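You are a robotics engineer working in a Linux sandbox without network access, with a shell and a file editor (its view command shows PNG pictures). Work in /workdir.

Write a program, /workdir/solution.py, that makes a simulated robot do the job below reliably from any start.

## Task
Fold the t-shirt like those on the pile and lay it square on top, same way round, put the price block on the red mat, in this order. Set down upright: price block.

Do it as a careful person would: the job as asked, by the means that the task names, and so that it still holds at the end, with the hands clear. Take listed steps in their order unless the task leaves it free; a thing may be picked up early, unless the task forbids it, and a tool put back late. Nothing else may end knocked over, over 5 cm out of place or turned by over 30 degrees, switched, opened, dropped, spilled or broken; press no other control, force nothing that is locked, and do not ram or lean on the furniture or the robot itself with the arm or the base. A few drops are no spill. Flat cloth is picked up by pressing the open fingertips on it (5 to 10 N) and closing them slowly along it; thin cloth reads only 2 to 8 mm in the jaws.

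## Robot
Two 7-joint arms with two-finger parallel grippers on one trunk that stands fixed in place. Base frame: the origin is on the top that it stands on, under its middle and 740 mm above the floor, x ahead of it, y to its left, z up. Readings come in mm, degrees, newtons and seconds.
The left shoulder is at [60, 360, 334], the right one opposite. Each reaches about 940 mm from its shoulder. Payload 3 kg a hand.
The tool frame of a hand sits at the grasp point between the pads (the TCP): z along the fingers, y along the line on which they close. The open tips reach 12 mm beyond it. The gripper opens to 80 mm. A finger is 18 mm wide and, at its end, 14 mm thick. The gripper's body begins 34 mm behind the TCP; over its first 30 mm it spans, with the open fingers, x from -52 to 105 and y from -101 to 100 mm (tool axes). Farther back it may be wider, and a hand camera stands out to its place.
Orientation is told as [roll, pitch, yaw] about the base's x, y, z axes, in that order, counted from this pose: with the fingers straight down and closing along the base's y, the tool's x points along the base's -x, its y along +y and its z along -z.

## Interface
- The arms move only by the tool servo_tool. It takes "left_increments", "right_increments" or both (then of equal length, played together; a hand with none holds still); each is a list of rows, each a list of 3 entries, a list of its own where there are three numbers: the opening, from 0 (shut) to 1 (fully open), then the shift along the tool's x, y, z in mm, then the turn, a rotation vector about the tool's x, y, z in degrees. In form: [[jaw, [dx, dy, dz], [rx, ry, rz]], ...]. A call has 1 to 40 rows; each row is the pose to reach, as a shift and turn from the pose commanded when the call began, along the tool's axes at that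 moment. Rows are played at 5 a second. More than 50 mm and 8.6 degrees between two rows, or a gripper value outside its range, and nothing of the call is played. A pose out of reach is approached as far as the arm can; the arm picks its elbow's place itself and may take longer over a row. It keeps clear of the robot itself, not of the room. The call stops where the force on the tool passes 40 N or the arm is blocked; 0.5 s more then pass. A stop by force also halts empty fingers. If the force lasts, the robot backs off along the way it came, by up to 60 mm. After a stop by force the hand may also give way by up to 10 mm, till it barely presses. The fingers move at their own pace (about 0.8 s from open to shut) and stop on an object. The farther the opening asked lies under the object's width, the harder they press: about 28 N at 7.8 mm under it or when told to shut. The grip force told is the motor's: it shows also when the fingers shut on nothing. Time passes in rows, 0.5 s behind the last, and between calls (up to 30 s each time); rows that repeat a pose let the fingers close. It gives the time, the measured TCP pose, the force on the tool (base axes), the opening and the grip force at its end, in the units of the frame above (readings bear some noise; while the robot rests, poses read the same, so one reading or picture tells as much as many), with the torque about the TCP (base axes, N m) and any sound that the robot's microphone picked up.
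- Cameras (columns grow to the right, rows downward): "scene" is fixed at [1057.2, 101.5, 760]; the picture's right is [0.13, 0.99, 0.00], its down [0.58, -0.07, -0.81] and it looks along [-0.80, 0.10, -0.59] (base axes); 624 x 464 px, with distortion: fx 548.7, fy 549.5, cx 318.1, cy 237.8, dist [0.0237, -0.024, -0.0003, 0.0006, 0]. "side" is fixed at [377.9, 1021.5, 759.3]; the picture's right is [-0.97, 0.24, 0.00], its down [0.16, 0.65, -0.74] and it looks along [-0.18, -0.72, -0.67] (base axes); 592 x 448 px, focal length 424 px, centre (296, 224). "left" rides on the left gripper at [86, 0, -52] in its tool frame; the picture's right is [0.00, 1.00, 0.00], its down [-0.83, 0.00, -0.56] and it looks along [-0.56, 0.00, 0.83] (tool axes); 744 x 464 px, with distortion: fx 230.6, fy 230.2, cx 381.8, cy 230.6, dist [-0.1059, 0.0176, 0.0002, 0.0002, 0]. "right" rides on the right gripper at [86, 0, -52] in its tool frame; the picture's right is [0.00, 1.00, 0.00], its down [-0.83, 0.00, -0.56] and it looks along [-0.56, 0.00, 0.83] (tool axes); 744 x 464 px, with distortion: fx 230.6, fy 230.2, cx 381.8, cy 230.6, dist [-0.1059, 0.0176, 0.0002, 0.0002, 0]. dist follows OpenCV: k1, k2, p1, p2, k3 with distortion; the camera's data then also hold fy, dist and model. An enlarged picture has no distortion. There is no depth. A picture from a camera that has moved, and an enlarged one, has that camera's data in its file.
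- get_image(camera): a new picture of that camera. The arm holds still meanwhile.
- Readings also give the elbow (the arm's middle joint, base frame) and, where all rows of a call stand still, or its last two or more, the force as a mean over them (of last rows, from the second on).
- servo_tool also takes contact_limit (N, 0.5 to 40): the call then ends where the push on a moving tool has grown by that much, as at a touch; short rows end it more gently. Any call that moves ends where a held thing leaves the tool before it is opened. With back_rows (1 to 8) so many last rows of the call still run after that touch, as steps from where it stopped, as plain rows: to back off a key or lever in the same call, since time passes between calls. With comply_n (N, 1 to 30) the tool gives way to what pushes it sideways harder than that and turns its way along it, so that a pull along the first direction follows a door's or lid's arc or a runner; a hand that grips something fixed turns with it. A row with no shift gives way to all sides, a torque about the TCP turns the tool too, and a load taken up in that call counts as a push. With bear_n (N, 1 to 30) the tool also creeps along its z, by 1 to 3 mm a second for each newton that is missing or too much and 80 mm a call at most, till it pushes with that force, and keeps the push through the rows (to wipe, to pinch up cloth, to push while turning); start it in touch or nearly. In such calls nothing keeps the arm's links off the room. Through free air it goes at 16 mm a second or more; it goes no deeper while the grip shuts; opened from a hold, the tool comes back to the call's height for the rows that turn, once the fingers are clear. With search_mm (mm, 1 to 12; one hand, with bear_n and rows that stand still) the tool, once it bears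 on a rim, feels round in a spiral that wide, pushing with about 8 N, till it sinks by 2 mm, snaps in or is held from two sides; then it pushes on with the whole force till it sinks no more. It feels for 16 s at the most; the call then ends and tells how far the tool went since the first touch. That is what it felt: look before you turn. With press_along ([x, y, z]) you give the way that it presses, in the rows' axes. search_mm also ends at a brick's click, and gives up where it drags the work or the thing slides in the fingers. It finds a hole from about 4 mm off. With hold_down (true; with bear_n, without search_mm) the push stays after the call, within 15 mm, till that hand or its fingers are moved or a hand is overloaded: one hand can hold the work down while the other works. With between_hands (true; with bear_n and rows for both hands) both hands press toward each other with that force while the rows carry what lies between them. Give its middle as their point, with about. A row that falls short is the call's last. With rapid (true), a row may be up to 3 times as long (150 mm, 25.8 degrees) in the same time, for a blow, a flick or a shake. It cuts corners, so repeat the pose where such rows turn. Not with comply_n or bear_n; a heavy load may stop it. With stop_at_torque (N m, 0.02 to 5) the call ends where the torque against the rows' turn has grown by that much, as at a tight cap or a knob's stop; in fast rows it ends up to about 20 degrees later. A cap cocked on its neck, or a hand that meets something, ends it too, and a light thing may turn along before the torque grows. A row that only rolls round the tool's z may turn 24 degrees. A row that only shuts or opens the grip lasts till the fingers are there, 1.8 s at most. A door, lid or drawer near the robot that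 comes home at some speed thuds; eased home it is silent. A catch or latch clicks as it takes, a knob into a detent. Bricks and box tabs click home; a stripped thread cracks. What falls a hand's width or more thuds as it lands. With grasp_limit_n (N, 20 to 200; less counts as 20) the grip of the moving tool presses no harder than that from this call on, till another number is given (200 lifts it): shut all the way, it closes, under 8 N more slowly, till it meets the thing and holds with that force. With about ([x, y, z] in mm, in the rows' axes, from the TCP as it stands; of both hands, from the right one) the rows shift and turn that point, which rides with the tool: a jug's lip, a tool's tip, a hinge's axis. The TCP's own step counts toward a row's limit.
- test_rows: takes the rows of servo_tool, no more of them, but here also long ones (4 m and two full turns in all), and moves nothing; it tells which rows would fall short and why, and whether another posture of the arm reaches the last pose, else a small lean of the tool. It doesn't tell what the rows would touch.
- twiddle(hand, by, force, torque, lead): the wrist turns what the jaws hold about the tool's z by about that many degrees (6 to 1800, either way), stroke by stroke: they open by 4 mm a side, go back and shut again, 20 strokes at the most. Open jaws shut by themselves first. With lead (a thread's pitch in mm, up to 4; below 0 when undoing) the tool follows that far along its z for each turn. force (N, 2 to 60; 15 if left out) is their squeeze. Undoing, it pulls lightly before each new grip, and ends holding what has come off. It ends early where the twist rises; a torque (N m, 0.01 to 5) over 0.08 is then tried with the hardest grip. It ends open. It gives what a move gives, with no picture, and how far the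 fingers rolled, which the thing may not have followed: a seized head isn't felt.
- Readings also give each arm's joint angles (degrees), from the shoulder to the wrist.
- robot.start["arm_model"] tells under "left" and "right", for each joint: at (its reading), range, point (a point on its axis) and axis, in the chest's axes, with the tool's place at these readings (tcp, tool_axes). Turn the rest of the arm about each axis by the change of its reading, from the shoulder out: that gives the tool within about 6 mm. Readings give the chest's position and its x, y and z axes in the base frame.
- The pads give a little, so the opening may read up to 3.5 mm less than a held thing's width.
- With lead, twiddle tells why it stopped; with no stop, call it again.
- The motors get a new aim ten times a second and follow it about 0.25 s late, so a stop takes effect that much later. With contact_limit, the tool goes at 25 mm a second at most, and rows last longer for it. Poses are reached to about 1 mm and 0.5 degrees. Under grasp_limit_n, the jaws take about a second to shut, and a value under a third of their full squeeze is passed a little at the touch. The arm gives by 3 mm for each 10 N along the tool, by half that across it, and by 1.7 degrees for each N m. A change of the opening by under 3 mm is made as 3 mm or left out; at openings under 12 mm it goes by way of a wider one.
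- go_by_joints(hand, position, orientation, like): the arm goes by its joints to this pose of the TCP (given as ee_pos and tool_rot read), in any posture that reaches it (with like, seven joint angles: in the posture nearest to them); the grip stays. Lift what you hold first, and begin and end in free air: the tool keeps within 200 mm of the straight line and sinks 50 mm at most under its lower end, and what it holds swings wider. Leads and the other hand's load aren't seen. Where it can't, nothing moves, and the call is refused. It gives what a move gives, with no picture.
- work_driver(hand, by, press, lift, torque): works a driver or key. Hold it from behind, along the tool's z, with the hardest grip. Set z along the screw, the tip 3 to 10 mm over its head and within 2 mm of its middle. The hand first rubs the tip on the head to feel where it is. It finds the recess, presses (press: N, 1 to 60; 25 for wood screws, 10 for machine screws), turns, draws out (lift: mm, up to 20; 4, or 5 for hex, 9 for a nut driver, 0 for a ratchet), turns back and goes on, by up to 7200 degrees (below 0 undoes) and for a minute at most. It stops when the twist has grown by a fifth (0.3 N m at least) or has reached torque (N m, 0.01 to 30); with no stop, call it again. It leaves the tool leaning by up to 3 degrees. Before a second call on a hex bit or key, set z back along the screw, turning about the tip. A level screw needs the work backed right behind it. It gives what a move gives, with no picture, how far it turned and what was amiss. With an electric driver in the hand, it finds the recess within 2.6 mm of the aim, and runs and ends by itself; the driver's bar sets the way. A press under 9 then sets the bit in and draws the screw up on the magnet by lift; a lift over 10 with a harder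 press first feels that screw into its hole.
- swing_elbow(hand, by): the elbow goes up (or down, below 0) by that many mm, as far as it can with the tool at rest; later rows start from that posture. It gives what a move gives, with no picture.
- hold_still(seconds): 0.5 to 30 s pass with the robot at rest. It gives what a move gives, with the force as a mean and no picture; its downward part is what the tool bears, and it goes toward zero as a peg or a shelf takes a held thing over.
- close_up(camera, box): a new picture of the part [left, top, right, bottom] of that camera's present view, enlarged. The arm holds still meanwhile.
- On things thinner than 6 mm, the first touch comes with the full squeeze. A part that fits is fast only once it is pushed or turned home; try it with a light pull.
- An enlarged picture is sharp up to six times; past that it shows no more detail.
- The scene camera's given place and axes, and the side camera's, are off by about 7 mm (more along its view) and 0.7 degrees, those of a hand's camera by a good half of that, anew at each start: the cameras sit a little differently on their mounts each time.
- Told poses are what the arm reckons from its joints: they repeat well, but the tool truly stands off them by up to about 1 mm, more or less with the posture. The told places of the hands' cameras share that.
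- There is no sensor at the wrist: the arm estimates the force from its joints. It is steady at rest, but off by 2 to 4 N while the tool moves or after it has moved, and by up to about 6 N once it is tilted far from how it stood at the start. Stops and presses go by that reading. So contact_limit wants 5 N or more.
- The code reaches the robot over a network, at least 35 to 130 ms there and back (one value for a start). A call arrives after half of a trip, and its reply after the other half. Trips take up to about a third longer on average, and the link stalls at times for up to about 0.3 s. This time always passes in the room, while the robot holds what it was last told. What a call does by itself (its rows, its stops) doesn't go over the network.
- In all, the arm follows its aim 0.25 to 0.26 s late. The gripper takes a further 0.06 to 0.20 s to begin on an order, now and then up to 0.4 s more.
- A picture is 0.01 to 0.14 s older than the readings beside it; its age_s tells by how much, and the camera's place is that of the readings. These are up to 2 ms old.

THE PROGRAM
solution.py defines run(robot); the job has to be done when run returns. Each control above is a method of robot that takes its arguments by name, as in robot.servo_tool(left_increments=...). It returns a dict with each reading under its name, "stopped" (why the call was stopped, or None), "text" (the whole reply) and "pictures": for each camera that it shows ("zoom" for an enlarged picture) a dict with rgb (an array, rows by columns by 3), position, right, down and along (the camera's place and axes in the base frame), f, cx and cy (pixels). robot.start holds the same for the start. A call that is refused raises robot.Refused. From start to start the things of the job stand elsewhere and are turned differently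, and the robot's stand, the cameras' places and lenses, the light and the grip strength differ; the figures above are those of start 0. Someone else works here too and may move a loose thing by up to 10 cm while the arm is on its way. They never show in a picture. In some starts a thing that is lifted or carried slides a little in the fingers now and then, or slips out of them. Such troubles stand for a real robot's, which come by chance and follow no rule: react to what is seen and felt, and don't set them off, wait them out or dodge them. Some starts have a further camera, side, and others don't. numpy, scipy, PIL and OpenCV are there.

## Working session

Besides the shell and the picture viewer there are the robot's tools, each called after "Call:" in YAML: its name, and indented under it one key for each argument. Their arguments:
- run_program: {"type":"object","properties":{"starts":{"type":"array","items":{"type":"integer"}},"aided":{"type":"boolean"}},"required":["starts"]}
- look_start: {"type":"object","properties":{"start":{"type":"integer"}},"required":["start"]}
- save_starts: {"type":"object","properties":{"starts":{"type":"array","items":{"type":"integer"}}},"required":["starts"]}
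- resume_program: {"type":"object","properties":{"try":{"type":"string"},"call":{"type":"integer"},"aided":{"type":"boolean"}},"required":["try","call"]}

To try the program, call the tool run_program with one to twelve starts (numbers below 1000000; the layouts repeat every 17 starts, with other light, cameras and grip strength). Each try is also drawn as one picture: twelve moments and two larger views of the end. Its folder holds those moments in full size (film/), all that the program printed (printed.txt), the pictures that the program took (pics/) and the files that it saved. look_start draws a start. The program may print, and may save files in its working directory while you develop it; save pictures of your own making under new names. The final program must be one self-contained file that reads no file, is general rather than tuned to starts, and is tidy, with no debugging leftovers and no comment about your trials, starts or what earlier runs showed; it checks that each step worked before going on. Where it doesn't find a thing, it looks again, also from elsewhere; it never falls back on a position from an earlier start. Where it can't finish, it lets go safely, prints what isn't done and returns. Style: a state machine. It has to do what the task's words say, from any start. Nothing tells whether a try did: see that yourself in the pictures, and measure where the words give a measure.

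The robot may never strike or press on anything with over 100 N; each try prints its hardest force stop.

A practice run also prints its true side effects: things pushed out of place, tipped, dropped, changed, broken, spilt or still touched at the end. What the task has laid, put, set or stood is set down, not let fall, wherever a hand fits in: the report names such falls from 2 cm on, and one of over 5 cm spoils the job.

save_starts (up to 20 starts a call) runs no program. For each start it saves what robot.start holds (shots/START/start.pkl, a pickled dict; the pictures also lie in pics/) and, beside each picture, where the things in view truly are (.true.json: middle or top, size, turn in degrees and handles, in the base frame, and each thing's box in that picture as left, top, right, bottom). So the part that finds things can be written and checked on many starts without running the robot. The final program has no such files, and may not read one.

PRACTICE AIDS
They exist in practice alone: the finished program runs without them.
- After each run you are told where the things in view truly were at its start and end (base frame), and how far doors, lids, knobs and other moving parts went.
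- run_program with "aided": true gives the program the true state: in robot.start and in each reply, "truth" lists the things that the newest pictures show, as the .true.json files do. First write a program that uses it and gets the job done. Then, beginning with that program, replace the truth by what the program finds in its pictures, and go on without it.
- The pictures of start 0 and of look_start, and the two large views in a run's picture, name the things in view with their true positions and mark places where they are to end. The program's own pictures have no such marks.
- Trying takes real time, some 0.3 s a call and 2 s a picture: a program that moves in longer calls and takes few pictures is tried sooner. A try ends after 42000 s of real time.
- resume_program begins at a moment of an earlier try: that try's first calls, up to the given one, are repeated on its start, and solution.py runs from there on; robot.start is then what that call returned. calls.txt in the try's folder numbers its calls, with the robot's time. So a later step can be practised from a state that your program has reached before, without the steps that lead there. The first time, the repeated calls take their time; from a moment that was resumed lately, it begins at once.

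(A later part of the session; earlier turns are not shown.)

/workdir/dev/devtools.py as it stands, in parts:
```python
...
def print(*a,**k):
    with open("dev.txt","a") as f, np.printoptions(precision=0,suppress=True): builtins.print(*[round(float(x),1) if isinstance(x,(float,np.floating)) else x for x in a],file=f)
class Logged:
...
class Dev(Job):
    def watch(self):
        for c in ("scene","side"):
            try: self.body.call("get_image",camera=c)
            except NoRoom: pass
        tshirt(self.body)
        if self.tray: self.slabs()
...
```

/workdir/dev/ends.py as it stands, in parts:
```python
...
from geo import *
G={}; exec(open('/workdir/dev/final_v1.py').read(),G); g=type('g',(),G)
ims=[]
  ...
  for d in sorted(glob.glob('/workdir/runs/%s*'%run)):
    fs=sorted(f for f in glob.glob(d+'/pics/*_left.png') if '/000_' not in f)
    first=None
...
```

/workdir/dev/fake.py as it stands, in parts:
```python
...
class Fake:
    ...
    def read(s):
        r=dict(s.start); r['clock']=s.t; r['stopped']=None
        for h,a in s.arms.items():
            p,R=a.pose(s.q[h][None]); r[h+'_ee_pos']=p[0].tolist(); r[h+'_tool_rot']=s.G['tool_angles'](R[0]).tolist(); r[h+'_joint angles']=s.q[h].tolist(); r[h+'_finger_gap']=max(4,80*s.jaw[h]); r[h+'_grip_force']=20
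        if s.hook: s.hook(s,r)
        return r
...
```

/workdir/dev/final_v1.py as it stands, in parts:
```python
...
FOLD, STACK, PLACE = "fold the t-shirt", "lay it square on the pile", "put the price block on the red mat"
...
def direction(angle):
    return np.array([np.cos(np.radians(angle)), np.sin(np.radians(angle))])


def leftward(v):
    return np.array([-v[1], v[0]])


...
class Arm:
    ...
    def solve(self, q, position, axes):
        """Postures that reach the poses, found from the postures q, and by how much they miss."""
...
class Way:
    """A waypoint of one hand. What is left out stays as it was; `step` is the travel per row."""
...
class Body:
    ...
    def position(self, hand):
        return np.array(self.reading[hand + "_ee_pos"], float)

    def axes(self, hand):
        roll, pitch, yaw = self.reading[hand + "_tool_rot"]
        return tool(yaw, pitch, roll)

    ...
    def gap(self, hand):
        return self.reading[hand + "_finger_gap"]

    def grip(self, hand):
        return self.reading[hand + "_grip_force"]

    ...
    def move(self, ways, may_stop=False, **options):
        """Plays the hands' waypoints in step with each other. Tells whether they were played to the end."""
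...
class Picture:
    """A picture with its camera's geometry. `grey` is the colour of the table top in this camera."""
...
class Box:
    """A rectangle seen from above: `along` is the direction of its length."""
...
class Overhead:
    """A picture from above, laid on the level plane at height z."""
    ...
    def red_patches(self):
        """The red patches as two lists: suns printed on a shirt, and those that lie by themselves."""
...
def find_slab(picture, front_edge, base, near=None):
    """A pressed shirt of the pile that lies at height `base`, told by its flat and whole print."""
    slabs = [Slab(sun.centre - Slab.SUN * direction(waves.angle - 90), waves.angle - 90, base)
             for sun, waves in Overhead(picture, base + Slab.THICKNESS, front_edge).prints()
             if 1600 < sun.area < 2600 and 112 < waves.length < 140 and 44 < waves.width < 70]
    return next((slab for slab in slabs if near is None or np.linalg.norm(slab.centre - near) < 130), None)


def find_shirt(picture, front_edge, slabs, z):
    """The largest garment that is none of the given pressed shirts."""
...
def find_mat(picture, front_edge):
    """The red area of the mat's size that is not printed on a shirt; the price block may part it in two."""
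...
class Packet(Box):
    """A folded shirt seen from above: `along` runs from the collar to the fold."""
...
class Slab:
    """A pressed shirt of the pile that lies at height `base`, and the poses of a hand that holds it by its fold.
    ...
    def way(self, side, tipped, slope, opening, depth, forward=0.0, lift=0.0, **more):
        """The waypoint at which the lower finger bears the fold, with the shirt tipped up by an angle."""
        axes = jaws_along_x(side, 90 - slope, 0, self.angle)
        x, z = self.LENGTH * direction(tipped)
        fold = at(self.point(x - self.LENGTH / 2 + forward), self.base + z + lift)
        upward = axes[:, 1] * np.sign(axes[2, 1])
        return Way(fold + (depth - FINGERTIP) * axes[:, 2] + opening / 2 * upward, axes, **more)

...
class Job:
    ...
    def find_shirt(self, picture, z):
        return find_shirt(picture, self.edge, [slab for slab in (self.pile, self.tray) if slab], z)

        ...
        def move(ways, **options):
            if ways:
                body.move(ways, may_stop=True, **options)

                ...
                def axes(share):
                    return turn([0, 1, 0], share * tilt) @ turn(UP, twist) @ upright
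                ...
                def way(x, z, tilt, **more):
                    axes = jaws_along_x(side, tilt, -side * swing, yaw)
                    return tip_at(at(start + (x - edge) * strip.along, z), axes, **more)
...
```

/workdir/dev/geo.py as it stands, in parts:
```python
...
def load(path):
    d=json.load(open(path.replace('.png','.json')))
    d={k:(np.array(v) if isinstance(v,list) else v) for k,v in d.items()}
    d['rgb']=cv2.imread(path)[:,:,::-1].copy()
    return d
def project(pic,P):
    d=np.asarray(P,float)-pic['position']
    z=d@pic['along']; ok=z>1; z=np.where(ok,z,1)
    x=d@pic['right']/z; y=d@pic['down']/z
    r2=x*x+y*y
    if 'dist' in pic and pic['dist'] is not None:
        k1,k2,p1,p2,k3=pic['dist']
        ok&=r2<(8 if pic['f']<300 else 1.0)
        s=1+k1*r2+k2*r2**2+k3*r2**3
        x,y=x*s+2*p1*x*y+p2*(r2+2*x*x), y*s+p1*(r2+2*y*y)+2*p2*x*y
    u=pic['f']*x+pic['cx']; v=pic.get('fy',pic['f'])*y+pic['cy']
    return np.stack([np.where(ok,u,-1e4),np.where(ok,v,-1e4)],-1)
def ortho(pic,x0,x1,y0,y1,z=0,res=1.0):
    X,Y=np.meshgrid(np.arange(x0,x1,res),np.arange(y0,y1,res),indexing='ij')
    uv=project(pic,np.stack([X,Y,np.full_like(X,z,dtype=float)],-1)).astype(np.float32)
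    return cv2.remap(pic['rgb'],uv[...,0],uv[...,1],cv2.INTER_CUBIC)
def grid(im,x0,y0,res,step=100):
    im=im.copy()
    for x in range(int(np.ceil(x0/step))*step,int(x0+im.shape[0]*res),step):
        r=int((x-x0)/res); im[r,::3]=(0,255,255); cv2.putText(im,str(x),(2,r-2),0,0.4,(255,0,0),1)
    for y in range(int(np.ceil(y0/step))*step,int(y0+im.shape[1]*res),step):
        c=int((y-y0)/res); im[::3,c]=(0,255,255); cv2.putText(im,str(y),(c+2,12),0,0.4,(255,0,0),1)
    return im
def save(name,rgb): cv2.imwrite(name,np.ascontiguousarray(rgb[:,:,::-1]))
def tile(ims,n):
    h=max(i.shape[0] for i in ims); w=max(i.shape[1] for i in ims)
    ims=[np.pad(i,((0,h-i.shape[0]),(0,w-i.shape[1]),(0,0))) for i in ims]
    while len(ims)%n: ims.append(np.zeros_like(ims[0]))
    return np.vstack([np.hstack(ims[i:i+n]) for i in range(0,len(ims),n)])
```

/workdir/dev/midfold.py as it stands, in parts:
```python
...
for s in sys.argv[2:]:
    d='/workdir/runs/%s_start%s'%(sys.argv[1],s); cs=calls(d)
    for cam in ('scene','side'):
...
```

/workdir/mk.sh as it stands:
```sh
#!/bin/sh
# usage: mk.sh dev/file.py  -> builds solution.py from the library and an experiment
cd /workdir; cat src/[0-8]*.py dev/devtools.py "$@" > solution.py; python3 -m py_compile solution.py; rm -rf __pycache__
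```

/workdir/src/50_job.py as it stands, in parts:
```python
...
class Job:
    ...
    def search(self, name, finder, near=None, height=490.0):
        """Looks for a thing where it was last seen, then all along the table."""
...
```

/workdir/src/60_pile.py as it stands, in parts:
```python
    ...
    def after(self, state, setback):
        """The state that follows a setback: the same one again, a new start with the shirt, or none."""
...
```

View /tmp/s.png

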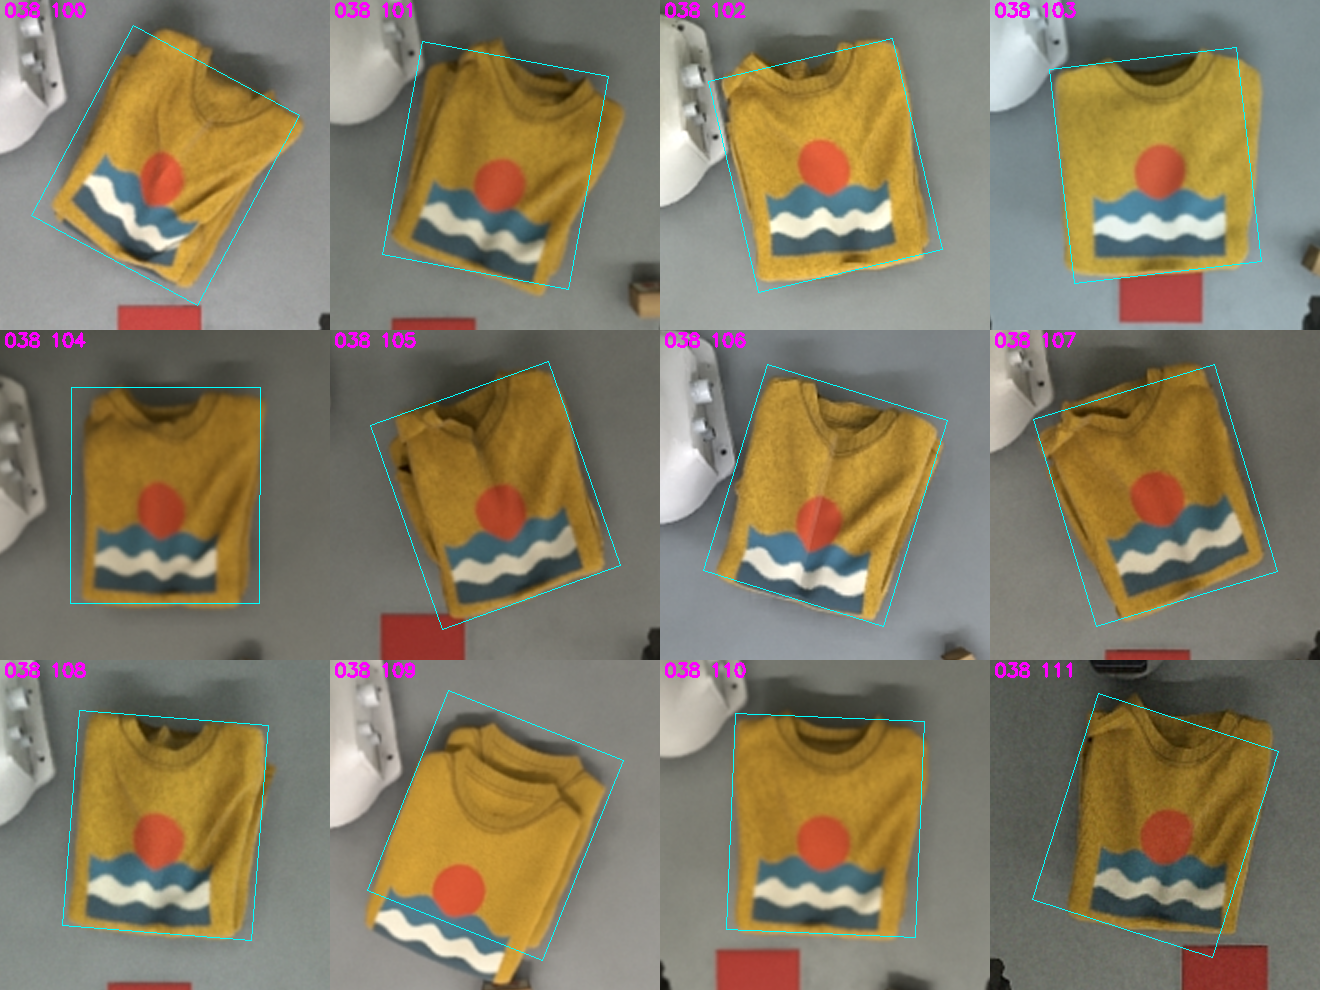

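```bash
cd /workdir && cat > dev/stages.py <<'E'
"""stages.py RUN START...: views of the folded shirt: on the table, on the tray, on the pile before and after the pull"""
import sys,glob,os,re
from geo import *
G={}; exec(open('/workdir/dev/final_v1.py').read(),G); g=type('g',(),G)
rows=[]
for st in sys.argv[2:]:
    d='/workdir/runs/%s_start%s'%(sys.argv[1],st)
    fs=sorted((f for f in glob.glob(d+'/pics/*_left.png') if '/000_' not in f),key=lambda f:int(os.path.basename(f).split('_')[0]))
    ims=[]; grey=g.Picture(load(fs[0])).grey; seen=[]
    for f in fs[-22:]:
        p=load(f)
        if p['position'][2]<450: continue
        z=20 if p['position'][1]<150 else 41 if p['position'][1]<400 else 83
        pic=g.Picture(p,grey); suns=[s for s in g.Overhead(pic,z,500).red_patches()[0] if np.linalg.norm(s.centre-p['position'][:2])<135]
        if not suns: continue
        c=suns[0].centre; x0,y0=c-[160,125]
        im=ortho(p,x0,x0+290,y0,y0+250,z,1.0)[:290,:250]; im=np.clip(im*(110/grey),0,255).astype(np.uint8); cv2.putText(im,st+' '+os.path.basename(f)[:3],(4,16),0,0.5,(255,0,255),2)
        seen.append((z,im))
    pick=[im for z,im in seen if z==20][-1:]+[im for z,im in seen if z==41][-1:]
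    k=max(i for i,(z,im) in enumerate(seen) if z==41); pick+=[im for z,im in seen[k+1:] if z==83][:3]
    rows+=pick+[np.zeros_like(pick[0])]*(5-len(pick))
save('/tmp/s.png',tile(rows,5))
E
cd dev && python3 stages.py 038 100 105 106 108; cd ..; for s in 63 64 65 66 67 77 94; do echo $s $(awk '/^packet/{print "P"} /^on tray/{print "T"} /^offset/{print "O"$2$3$4} /^  truth/{print $(NF-1)}' runs/037_start$s/dev.txt | tail -12 | tr '\n' ' '); done
```

```text
63 203 66 P 66 P T 58 O[-44.-4.] 99 O[7.-3.] 104 104
64 206 53 P 53 P T 61 O[-40.-2.] 100 O[7.-3.] 111 111
65 211 42 P 42 P T 61 O[-41.-2.] 101 O[14.0.] 111 111
66 203 55 P 55 P T 60 O[-43.-3.] 101 O[3.-4.] 104 104
67 202 54 P 54 P T 57 O[-41.-3.] 99 O[11.-2.] 104 104
77 54 P 54 P T 66 O[-41.-6.] 101 O[12.0.] 116 116 116
94 202 59 P 59 P T 61 O[-49.-2.] 100 O[9.-3.] 109 109
```

View /tmp/s.png

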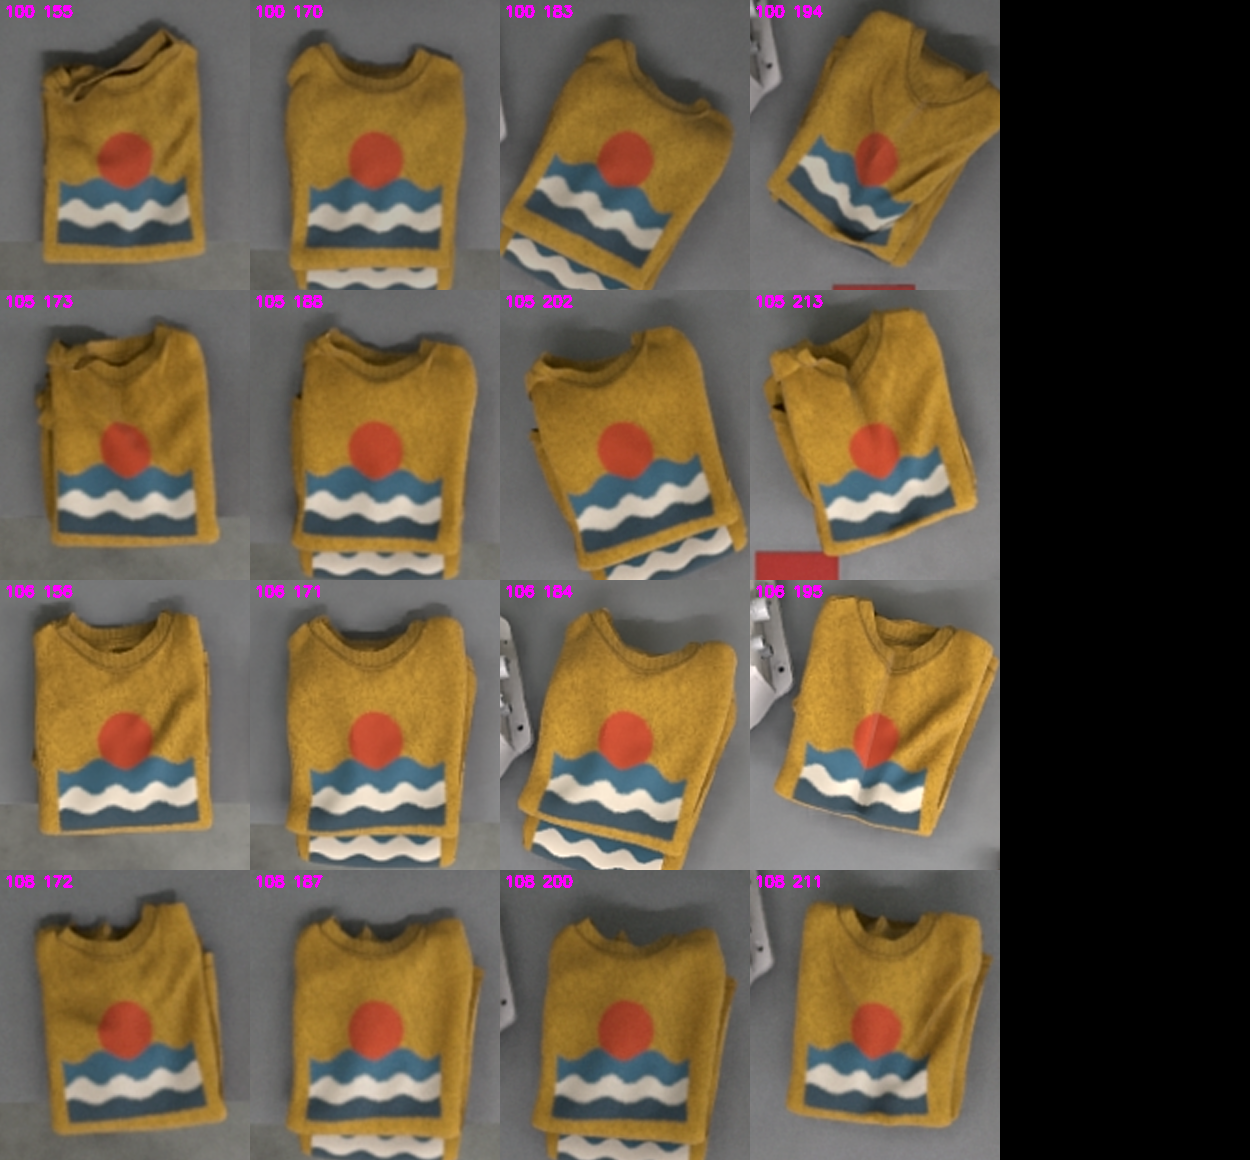

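```bash
cd /workdir && ls dev/e*.py | tr '\n' ' '; echo; grep -ln "flush\|BARE" dev/e*.py; ls runs | grep -v _start | head -5; ls runs | awk -F_ '{print $1}' | sort | uniq -c | awk '{printf "%s:%s ",$2,$1}'; echo; for s in 100 105 106 108; do echo == $s; grep -n "" runs/038_start$s/calls.txt | tail -42 | awk '{printf "%s %s|",$1,substr($4,1,3)}' | sed 's/[0-9]*://g'; echo; done
```

```text
dev/e1.py dev/e10.py dev/e11.py dev/e12.py dev/e13.py dev/e14.py dev/e15.py dev/e16.py dev/e17.py dev/e18.py dev/e19.py dev/e2.py dev/e20.py dev/e21.py dev/e22.py dev/e23.py dev/e24.py dev/e3.py dev/e4.py dev/e5.py dev/e6.py dev/e7.py dev/e8.py dev/e9.py dev/ed.py dev/ends.py 
002:1 003:1 005:4 006:1 007:8 008:1 009:1 010:1 011:6 012:1 013:1 014:1 015:8 016:8 017:8 018:1 019:1 020:1 021:2 022:2 023:4 024:4 025:1 026:1 027:1 028:1 029:1 030:1 031:8 032:12 033:1 034:12 035:12 036:12 037:12 038:12 
== 100
137 go_|138 ser|139 ser|140 ser|141 ser|142 ser|143 ser|144 go_|145 ser|146 go_|147 get|148 go_|149 ser|150 ser|151 ser|152 ser|153 ser|154 ser|155 go_|156 ser|157 get|158 go_|159 get|160 go_|161 get|162 go_|163 get|164 go_|165 get|166 ser|167 ser|168 ser|169 ser|170 ser|171 ser|172 go_|173 ser|174 get|175 go_|176 get|177 go_|178 get|
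== 105
153 go_|154 ser|155 ser|156 ser|157 ser|158 ser|159 ser|160 go_|161 go_|162 ser|163 go_|164 get|165 go_|166 ser|167 ser|168 ser|169 ser|170 ser|171 ser|172 go_|173 ser|174 get|175 go_|176 get|177 go_|178 get|179 go_|180 get|181 go_|182 get|183 ser|184 ser|185 ser|186 ser|187 ser|188 ser|189 go_|190 ser|191 get|192 get|193 go_|194 get|
== 106
138 go_|139 ser|140 ser|141 ser|142 ser|143 ser|144 ser|145 go_|146 ser|147 go_|148 get|149 go_|150 ser|151 ser|152 ser|153 ser|154 ser|155 ser|156 go_|157 ser|158 get|159 go_|160 get|161 go_|162 get|163 go_|164 get|165 go_|166 get|167 ser|168 ser|169 ser|170 ser|171 ser|172 ser|173 go_|174 ser|175 get|176 go_|177 get|178 go_|179 get|
== 108
153 get|154 go_|155 ser|156 ser|157 ser|158 ser|159 ser|160 ser|161 go_|162 ser|163 go_|164 get|165 go_|166 ser|167 ser|168 ser|169 ser|170 ser|171 ser|172 go_|173 ser|174 get|175 go_|176 get|177 go_|178 get|179 go_|180 get|181 go_|182 get|183 ser|184 ser|185 ser|186 ser|187 ser|188 ser|189 go_|190 ser|191 get|192 get|193 go_|194 get|
```

```bash
cd /workdir && grep -h -A8 "STATE return_tray" runs/03[5-7]*/dev.txt | grep "servo" | grep -v "gap 7[0-9]\|gap 8" | sed 's/.*gap //' | awk '{printf "%s ",$1}'; echo; grep -A14 "STATE return_tray" runs/037_start63/dev.txt | cut -c1-150
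```

```text
13.2/42.5 13.2/42.1 13.2/41.8 13.2/42.1 13.3/43.4 13.0/43.7 13.0/43.9 12.8/44.1 13.2/32.1 13.3/31.5 13.3/32.1 13.2/32.3 13.6/31.9 13.6/32.2 13.6/31.6 13.6/32.0 13.8/24.7 13.8/25.0 13.8/24.8 13.8/25.0 13.5/37.1 13.0/36.9 13.0/36.9 12.7/36.8 13.2/39.9 13.2/40.0 13.2/40.0 13.2/39.4 13.5/34.0 13.5/34.2 13.5/34.4 13.5/34.0 13.2/39.8 13.2/40.3 13.2/40.2 13.2/40.1 13.7/22.6 13.7/22.5 13.7/23.0 13.4/23.5 13.4/26.1 13.4/26.3 13.4/25.9 13.3/25.3 13.5/34.6 13.5/34.0 13.5/33.6 13.5/33.7 13.4/43.4 13.4/43.3 13.4/42.9 13.4/43.3 13.6/27.6 13.6/27.8 13.6/27.8 13.6/27.6 12.8/40.6 12.8/40.9 12.8/40.9 12.8/41.2 13.2/35.2 13.2/35.0 13.2/34.8 12.5/31.2 13.7/26.1 13.7/26.2 13.7/25.5 13.7/25.8 13.2/32.1 13.4/32.2 13.4/32.7 13.4/32.1 13.7/24.6 13.7/25.9 13.7/25.0 13.7/25.0 13.4/35.3 13.4/35.4 13.4/35.7 13.4/35.7 
STATE return_tray call 140
PLAN ferry 35 {'l': 0}
  #141 go_by t=312 (+3.2, real 2) L [571, 262, 125] [-75, 0, -90] F[3, -2, 5] gap 80.0/0.0 
  #142 servo t=315 (+3.2, real 12) L [506, 262, 52] [-78, 0, -90] F[4, -2, 3] gap 80.0/0.1 
  #143 servo t=317 (+1.8, real 26) L [507, 262, 52] [-78, 0, -90] F[3, -2, 4] gap 13.6/27.6 
  #144 servo t=320 (+2.6, real 31) L [513, 262, 169] [-86, 0, -90] F[3, -4, 4] gap 13.6/27.8 
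  #145 servo t=325 (+4.9, real 62) L [262, 534, 170] [-86, 0, -111] F[2, -3, 4] gap 13.6/27.8 
  #146 servo t=327 (+2.2, real 32) L [252, 539, 109] [-74, 0, -111] F[1, -4, 4] gap 13.6/27.6 
  #147 servo t=332 (+5.6, real 68) L [310, 515, 180] [-50, 0, -111] F[2, -2, 3] gap 79.8/0.0 
STATE push_tray_home call 147
PLAN push_tray_home 35 {'l': 1}
  #148 go_by t=335 (+3.0, real 2) L [338, 504, 131] [0, 40, -21] F[1, -1, 3] gap 79.8/0.0 
  #149 servo t=339 (+4.0, real 24) L [300, 518, 152] [0, 40, -21] F[0, -1, 3] gap 79.8/0.2 
STATE square_shirt call 149
  #150 go_by t=341 (+1.8, real 1) L [212, 577, 399] [0, 34, 0] F[3, -1, 2] gap 79.8/0.2 
```

```bash
cd /workdir && cat > dev/known.py <<'E'
"""known.py RUN START...: what the program knew, rebuilt from a final try's pictures (a dict literal for resume experiments)"""
import sys,glob,os
from geo import *
G={}; exec(open('/workdir/dev/final_v1.py').read(),G); g=type('g',(),G)
out={}
for st in sys.argv[2:]:
    d='/workdir/runs/%s_start%s'%(sys.argv[1],st)
    key=lambda f:int(os.path.basename(f).split('_')[0])
    fs=sorted((f for f in glob.glob(d+'/pics/*_left.png') if '/000_' not in f),key=key)
    fr=sorted((f for f in glob.glob(d+'/pics/*_right.png') if '/000_' not in f),key=key)
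    grey=g.Picture(load(fs[0])).grey; mis=np.zeros(2)
    def pic(f):
        p=g.Picture(load(f),grey); p.position-=mis@p.frame[:2]; return p
    two=[pic(f) for f in fs[:8] if abs(load(f)['right'][0])>0.9][:2]
    a,b=(g.find_mat(p,500) for p in two); mis=np.linalg.solve((two[0].frame[:2,:2]-two[1].frame[:2,:2]).T,a.centre-b.centre)
    mat=(a.centre+b.centre)/2; edge=432 if mat[0]<370 else 482
    late=[f for f in fs[12:] if load(f)['position'][2]>450]
    pile=next(s for s in (g.find_slab(pic(f),edge,42) for f in late if load(f)['position'][1]>450) if s is not None)
    pk=[f for f in late if load(f)['position'][1]<120 and load(f)['position'][0]>edge-110][-1]
    tf=next(f for f in late if key(f)>key(pk)); tray=g.find_slab(pic(tf),edge,0,load(tf)['position'][:2])
    p=g.Packet(g.find_shirt(pic(pk),edge,[pile,tray],12.0))
    r=lambda v:np.round(v,1).tolist()
    out[int(st)]=dict(grey=dict(left=r(grey),right=r(g.Picture(load(fr[0])).grey)),mis=r(mis),mat=r(mat),edge=edge,pile=r([*pile.centre,pile.angle]),tray=r([*tray.centre,tray.angle]),
        packet=dict(centre=r(p.centre),angle=r(p.angle),length=r(p.length),width=r(p.width),sides=r(p.sides),sun=r(p.sun),sun_to_fold=r(p.sun_to_fold)))
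print('KNOWN =',out)
E
cd dev && python3 known.py 038 100 105 106 108 109 > known038.py && cat known038.py && cat > resume.py <<'E'
def resumed(robot,start):
    k=KNOWN[start]; job=Dev(Logged(robot)); job.edge=job.body.room.front_edge=k['edge']
    job.grey={c:np.array(v) for c,v in k['grey'].items()}; job.misalignment['left']=np.array(k['mis'])
    job.pile=job.home=Slab(k['pile'][:2],k['pile'][2],42); job.tray=Slab(k['tray'][:2],k['tray'][2],0)
    job.mat=Box(np.array(k['mat'])+np.array([[-35,-50],[35,50]]),90)
    p=job.packet=Packet.__new__(Packet)
    for n,v in k['packet'].items(): setattr(p,n,np.array(v) if isinstance(v,list) else v)
    p.along=direction(p.angle); p.across=leftward(p.along); job.undone=[STACK,PLACE]
    return job
E
cat > e25.py <<'E'
def run(robot):
    job=resumed(robot,109); b=job.body
    print("at resume",b.gap("left"),b.grip("left"),b.position("left"),b.reading["left_ft_torque"])
    job.watch()
    source=job.tray
    b.jaw["left"]=0.0
    p=b.position("left"); ax=b.axes("left")
    side=1 if np.abs(source.way(1,12,12,21,28).axes-ax).max()<0.3 else -1
    goal=source.way(side,0,4,21,28,0,160)
    print("goal",goal.position,side)
    from scipy.spatial.transform import Slerp
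    sl=Slerp([0,1],Rotation.from_matrix([ax,goal.axes]))
    for s in (0.2,0.4,0.6,0.8,1.0):
        ok=b.move({"left":[Way(p+s*(goal.position-p),sl(s).as_matrix(),step=12)]},may_stop=True); job.watch(); print("torque",b.reading["left_ft_torque"])
        if not ok: break
E
cd .. && ./mk.sh dev/known038.py dev/resume.py dev/e25.py
```

```text
KNOWN = {100: {'grey': {'left': [145.6999969482422, 147.8000030517578, 146.3000030517578], 'right': [125.0999984741211, 123.9000015258789, 118.80000305175781]}, 'mis': [-3.9, 1.0], 'mat': [346.0, 566.5], 'edge': 432, 'pile': [145.7, 570.7, -28.6], 'tray': [372.8, 236.8, -0.0], 'packet': {'centre': [331.9, 1.7], 'angle': 1.0, 'length': 231.9, 'width': 160.5, 'sides': [-76.4, 74.8], 'sun': [14.0, 2.5], 'sun_to_fold': 102.0}}, 105: {'grey': {'left': [93.4000015258789, 93.30000305175781, 86.80000305175781], 'right': [120.5, 121.69999694824219, 115.5999984741211]}, 'mis': [-4.5, -0.8], 'mat': [346.8, 565.1], 'edge': 432, 'pile': [169.4, 652.1, 20.4], 'tray': [370.4, 233.5, -0.2], 'packet': {'centre': [349.6, -0.8], 'angle': 4.5, 'length': 223.2, 'width': 173.1, 'sides': [-80.2, 82.1], 'sun': [12.2, -0.8], 'sun_to_fold': 99.4}}, 106: {'grey': {'left': [106.80000305175781, 111.19999694824219, 113.9000015258789], 'right': [101.0, 107.69999694824219, 109.0]}, 'mis': [3.0, -6.3], 'mat': [346.2, 515.3], 'edge': 432, 'pile': [109.3, 558.2, -18.0], 'tray': [369.1, 236.6, -2.0], 'packet': {'centre': [347.2, -0.2], 'angle': 1.0, 'length': 222.0, 'width': 179.2, 'sides': [-82.8, 84.7], 'sun': [18.2, 3.9], 'sun_to_fold': 92.8}}, 108: {'grey': {'left': [117.4000015258789, 123.69999694824219, 118.69999694824219], 'right': [131.60000610351562, 136.6999969482422, 129.8000030517578]}, 'mis': [-0.2, 2.8], 'mat': [349.1, 564.9], 'edge': 432, 'pile': [130.7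, 584.0, -5.9], 'tray': [370.0, 258.8, -0.3], 'packet': {'centre': [344.3, 24.2], 'angle': 5.5, 'length': 226.7, 'width': 177.9, 'sides': [-84.3, 82.9], 'sun': [11.5, -6.4], 'sun_to_fold': 101.9}}, 109: {'grey': {'left': [150.10000610351562, 149.0, 142.39999389648438], 'right': [123.80000305175781, 129.3000030517578, 127.30000305175781]}, 'mis': [2.4, -0.7], 'mat': [397.1, 515.2], 'edge': 482, 'pile': [137.0, 563.4, -22.0], 'tray': [422.3, 252.5, -0.3], 'packet': {'centre': [408.8, 15.8], 'angle': 3.0, 'length': 203.8, 'width': 175.1, 'sides': [-83.4, 82.4], 'sun': [-11.9, -7.6], 'sun_to_fold': 113.8}}}
```

Call:
resume_program:
  try: "038_start109"
  call: 165
  aided: true

```text
start 109: the program ran to its end; ended at 417 s after 17 calls; force stops 0; side effects: shop tees was pushed out of place; shop tees is still touched; picture: runs/039_start109/film.png
truly, at the start (base frame, mm): yellow t-shirt middle [258.0, -45.0, 26.0], its own corners (two of the hem, then the upper outer ends) [[239.0, -45.0, 1.0], [290.0, -88.0, 1.0], [322.0, -115.0, 5.0], [171.0, 3.0, 1.0]], the middle of its top edge [296.0, -154.0, 1.0], 24% lying open; price block middle [326.0, 578.0, 18.0], turned 95.0 degrees; red mat top [397.0, 515.0, 3.0], turned 90.0 degrees; folded yellow t-shirt middle [136.0, 565.0, 52.0], turned 68.0 degrees; folded yellow t-shirt middle [137.0, 572.0, 31.0], turned 69.0 degrees; folded yellow t-shirt middle [130.0, 566.0, 10.0], turned 66.0 degrees
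truly, at the end (base frame, mm): yellow t-shirt middle [288.0, 257.0, 62.0], its own corners (two of the hem, then the upper outer ends) [[303.0, 237.0, 6.0], [295.0, 297.0, 10.0], [288.0, 295.0, 11.0], [298.0, 228.0, 19.0]], the middle of its top edge [213.0, 266.0, 2.0], 17% lying open; price block middle [326.0, 578.0, 18.0], turned 95.0 degrees; red mat top [397.0, 515.0, 3.0], turned 90.0 degrees; folded yellow t-shirt middle [414.0, 257.0, 122.0], turned 88.0 degrees
```

```bash
cd /workdir && cut -c1-190 runs/039_start109/dev.txt; ls runs/039_start109/pics; cd dev; python3 - <<'E'
from geo import *
import glob
fs=sorted(glob.glob('/workdir/runs/039_start109/pics/*_s*.png'))
fs=[f for f in fs if '/000_' not in f]
sc=[cv2.resize(load(f)['rgb'][170:430,290:600],None,fx=1.3,fy=1.3) for f in fs if 'scene' in f]
sd=[cv2.resize(load(f)['rgb'][60:320,90:400],None,fx=1.3,fy=1.3) for f in fs if 'side' in f]
save('/tmp/s.png',tile(sc+sd,3))
E
```

```text
at resume 13.4 28.9 [508. 252.  52.] [0.31, 0.11, -0.03]
  truth [[317, 242, 31], [325, 279, 30], [318, 293, 29], [342, 221, 35]] [267, 247, 23] 85 0.2
  T [410, 256, 30] y88.0 t12|
goal [514. 252. 169.] 1
  #3 servo t=413 (+1.2, real 5) L [510, 252, 75] [-79, 0, -90] F[-1, 0, -1] gap 17.3/26.9 
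  truth [[320, 242, 32], [327, 278, 32], [321, 293, 29], [344, 221, 40]] [272, 248, 7] 105 0.2
  T [413, 256, 42] y88.0 t19|
torque [0.32, -0.13, -0.13]
  #6 servo t=414 (+1.1, real 8) L [510, 252, 99] [-81, 0, -90] F[0, 1, 0] gap 16.2/28.2 
  truth [[323, 243, 35], [330, 280, 36], [324, 294, 32], [346, 222, 47]] [274, 249, 4] 128 0.2
  T [419, 257, 54] y88.0 t27|
torque [0.31, -0.18, 0.07]
  #9 servo t=415 (+1.2, real 8) L [511, 252, 122] [-82, 0, -90] F[-1, 0, 0] gap 11.9/28.5 
  truth [[320, 243, 65], [327, 280, 65], [321, 294, 62], [343, 222, 76]] [273, 250, 33] 155 0.2
  T [419, 257, 79] y88.0 t26|
torque [0.23, -0.29, -0.18]
  #12 servo t=416 (+1.1, real 9) L [513, 252, 147] [-84, 0, -90] F[-2, -1, 2] gap 20.1/0.8 
  truth [[285, 243, 43], [293, 288, 43], [293, 295, 32], [303, 223, 59]] [242, 256, 2] 147 0.2
  T [416, 257, 93] y88.0 t30|
torque [0.29, -0.32, -0.21]
  #15 servo t=417 (+1.2, real 7) L [514, 252, 169] [-86, 0, -90] F[-1, 0, -2] gap 10.3/29.4 
  truth [[303, 237, 6], [295, 297, 10], [288, 294, 11], [298, 228, 20]] [213, 266, 2] 147 0.2
  T [414, 257, 122] y88.0 t28|
torque [0.22, -0.14, -0.18]
202_scene.json
202_scene.png
203_side.json
203_side.png
205_scene.json
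205_scene.png
206_side.json
206_side.png
208_scene.json
208_scene.png
209_side.json
209_side.png
211_scene.json
211_scene.png
212_side.json
212_side.png
214_scene.json
214_scene.png
215_side.json
215_side.png
217_scene.json
217_scene.png
218_side.json
218_side.png
```

View /tmp/s.png

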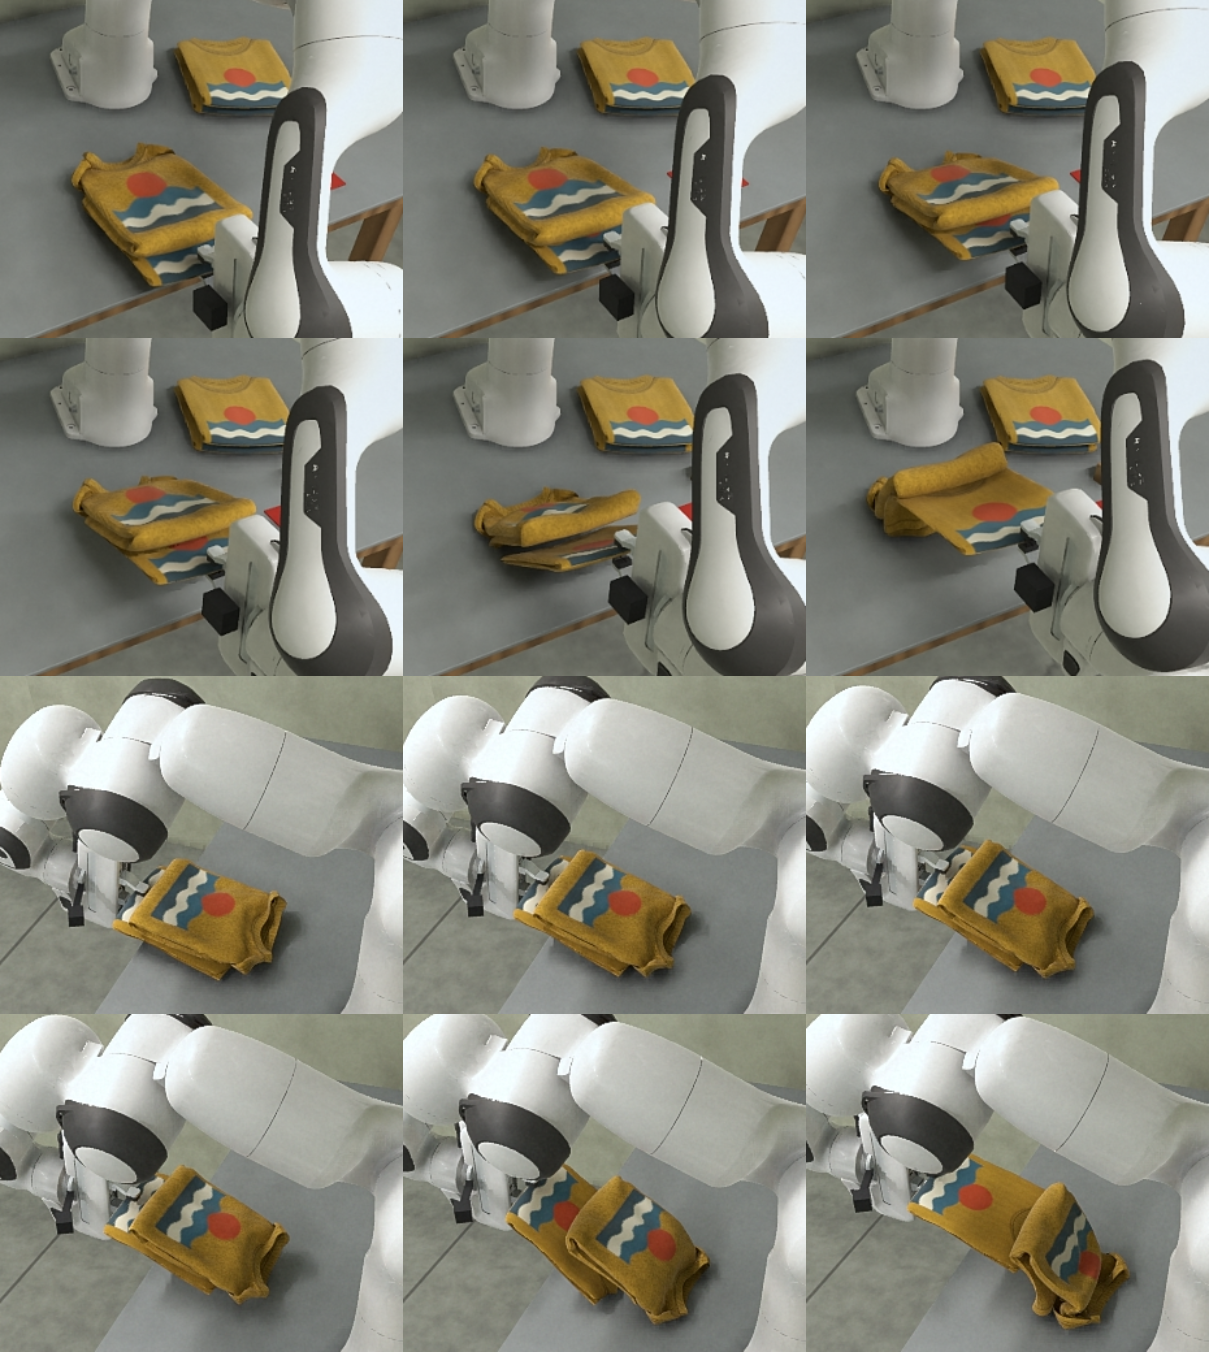

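```bash
cd /workdir && python3 - <<'E'
import glob,re
for d in sorted(glob.glob('runs/03[5-7]*/dev.txt')):
    t=open(d).read()
    if 'STATE return_tray' not in t or 'on tray' not in t: continue
    a=t.rindex('STATE load_tray'); s=t[a:]
    seen=re.search(r'slab \[(.*?)\] (\S+)\n  T (.*)',s); after=re.search(r'on tray.*\n.*\n  T (.*)',s); r=s[s.index('STATE return_tray'):] if 'STATE return_tray' in s else ''
    tcp=re.findall(r'L (\[.*?\]) \[.*?gap (13\.\d/\S+)',r)
    low=lambda x:[p for p in x.split('|') if ', 10]' in p or ', 11]' in p][:1]
    print(d[5:-8],'seen',seen.group(1),'true',low(seen.group(3)),'after',after and low(after.group(1)),tcp[:1])
E
cd dev; python3 - <<'E'
from geo import *
import glob,os
fs=sorted(glob.glob('/workdir/runs/038_start109/pics/*_left.png'))[-4:]
ims=[]
for f in fs:
    p=load(f); print(f[-12:],p['position'].round())
    ims.append(grid(ortho(p,250,570,120,400,21,0.7),250,120,0.7,50))
save('/tmp/s.png',tile(ims,4))
E
```

```text
035_start34 seen 370. 230. true ['[369, 233, 10] y90.0 t0'] after ['[369, 233, 10] y90.0 t0'] [('[456, 230, 52]', '13.2/42.5')]
035_start35 seen 369. 242. true ['[369, 244, 10] y89.0 t0'] after ['[366, 245, 10] y89.0 t0'] [('[455, 242, 52]', '13.3/43.4')]
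035_start38 seen 370. 245. true ['[368, 246, 10] y89.0 t0'] after ['[363, 248, 10] y88.0 t0'] [('[455, 244, 51]', '13.2/32.1')]
035_start41 seen 421. 227. true ['[421, 229, 10] y90.0 t0'] after ['[416, 230, 10] y90.0 t0'] [('[507, 228, 51]', '13.6/31.9')]
035_start47 seen 421. 250. true ['[421, 251, 10] y88.0 t0'] after ['[421, 251, 10] y88.0 t0'] [('[508, 250, 52]', '13.8/24.7')]
035_start50 seen 420. 239. true ['[419, 241, 10] y89.0 t0'] after ['[417, 242, 10] y88.0 t0'] [('[506, 239, 52]', '13.5/37.1')]
036_start51 seen 375. 256. true ['[376, 255, 10] y90.0 t0'] after ['[376, 255, 10] y90.0 t0'] [('[461, 256, 52]', '13.2/39.9')]
036_start55 seen 372. 230. true ['[371, 231, 10] y89.0 t0'] after ['[365, 231, 10] y89.0 t0'] [('[458, 230, 51]', '13.5/34.0')]
036_start56 seen 421. 252. true ['[420, 253, 10] y89.0 t0'] after ['[416, 252, 10] y90.0 t0'] [('[506, 253, 52]', '13.2/39.8')]
036_start58 seen 422. 236. true ['[421, 238, 10] y89.0 t0'] after ['[416, 239, 10] y89.0 t0'] [('[508, 237, 52]', '13.7/22.6')]
036_start59 seen 423. 237. true ['[421, 239, 10] y90.0 t0'] after ['[415, 240, 10] y89.0 t0'] [('[509, 238, 51]', '13.4/26.1')]
036_start60 seen 423. 231. true [' [384, -431, 10] y102.0 t0'] after [' [384, -431, 10] y102.0 t0'] [('[508, 228, 52]', '13.5/34.6')]
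036_start61 seen 421. 250. true ['[421, 250, 10] y90.0 t0'] after ['[418, 251, 10] y89.0 t0'] [('[507, 250, 52]', '13.4/43.4')]
037_start63 seen 421. 262. true ['[420, 264, 10] y88.0 t0'] after ['[419, 265, 10] y88.0 t0'] [('[507, 262, 52]', '13.6/27.6')]
037_start64 seen 424. 233. true ['[421, 233, 10] y90.0 t0'] after ['[415, 232, 10] y91.0 t0'] []
037_start65 seen 368. 246. true ['[367, 249, 10] y89.0 t0'] after ['[363, 252, 10] y88.0 t0'] [('[454, 246, 51]', '13.2/35.2')]
037_start66 seen 372. 238. true ['[370, 238, 10] y88.0 t0'] after ['[368, 241, 10] y87.0 t0'] [('[458, 234, 52]', '13.7/26.1')]
037_start67 seen 424. 254. true ['[422, 256, 10] y89.0 t0'] after ['[418, 258, 10] y88.0 t0'] [('[509, 254, 52]', '13.2/32.1')]
037_start77 seen 425. 222. true [' [382, -432, 10] y101.0 t0'] after [' [382, -432, 10] y101.0 t0'] [('[510, 224, 52]', '13.7/24.6')]
037_start94 seen 424. 240. true [' [383, -433, 10] y101.0 t0'] after [' [383, -433, 10] y101.0 t0'] [('[509, 240, 51]', '13.4/35.3')]
172_left.png [188. 563. 489.]
182_left.png [400.  15. 490.]
184_left.png [468. 251. 490.]
197_left.png [422. 253. 490.]
```

View /tmp/s.png

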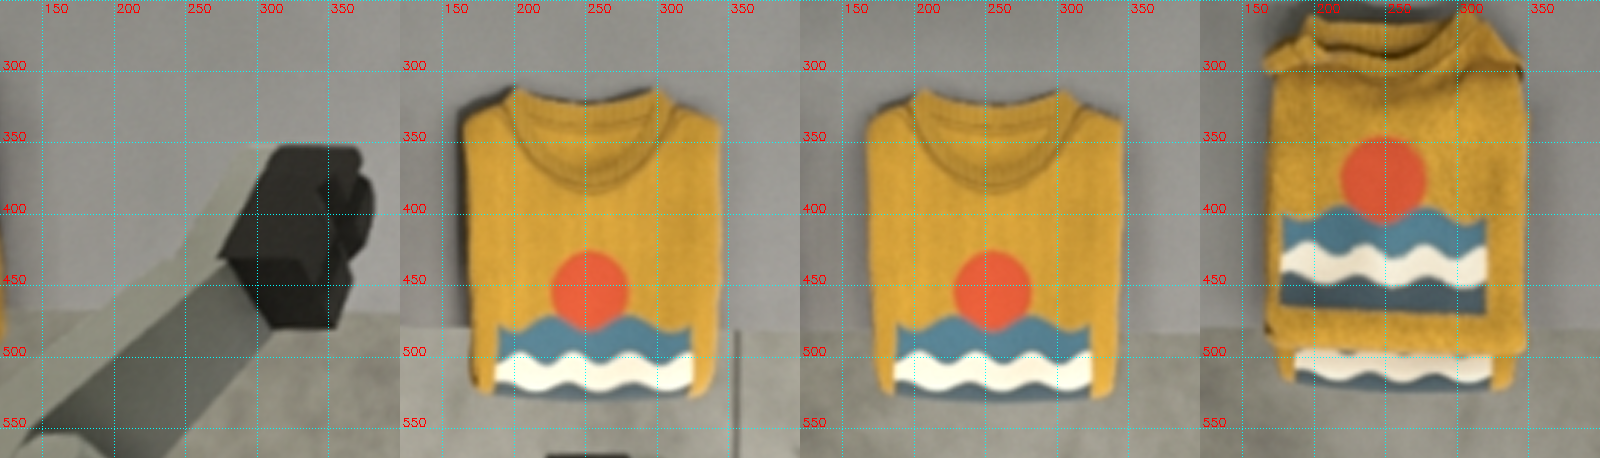

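```bash
cd /workdir && for r in 018 019 020 025 026 027 028 029 030 033; do d=$(ls -d runs/${r}_*); echo "== $d $(grep -o 'BARE[A-Z, _]*= *[0-9., ]*' $d/solution.py | head -1)"; grep "STATE\|SETBACK" $d/dev.txt | awk '{printf "%s ",$2}' | cut -c1-250; echo; done; for r in 023 024; do for d in runs/${r}_*; do echo "== $d $(grep -o 'BARE[A-Z, _]*= *[0-9., ]*' $d/solution.py | head -1)"; grep -A9 "STATE return_tray" $d/dev.txt | grep servo | sed 's/.*L //' | cut -c1-110; done; done
```

```text
== runs/018_start8 

== runs/019_start8 

== runs/020_start8 

== runs/025_start8 

== runs/026_start8 
clear_front clear_front slide_tray_out slide_tray_out fetch_tray load_tray stopped 

== runs/027_start8 
load_tray return_tray push_tray_home put_block the 

== runs/028_start8 
clear_front clear_front slide_tray_out slide_tray_out fetch_tray the 

== runs/029_start8 
clear_front clear_front slide_tray_out slide_tray_out fetch_tray load_tray return_tray push_tray_home put_block the 

== runs/030_start8 BARE = 42.0, 44.0, 36.0
load_tray return_tray push_tray_home square_shirt square_shirt put_block put_block the 

== runs/033_start6 BARE = 42.0, 44.0, 42.0
fold_in_half stopped 

== runs/023_start1 
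== runs/023_start13 
== runs/023_start2 
== runs/023_start5 
== runs/024_start13 
== runs/024_start16 
== runs/024_start2 
== runs/024_start5 grep: runs/025_start8/dev.txt: No such file or directory
```

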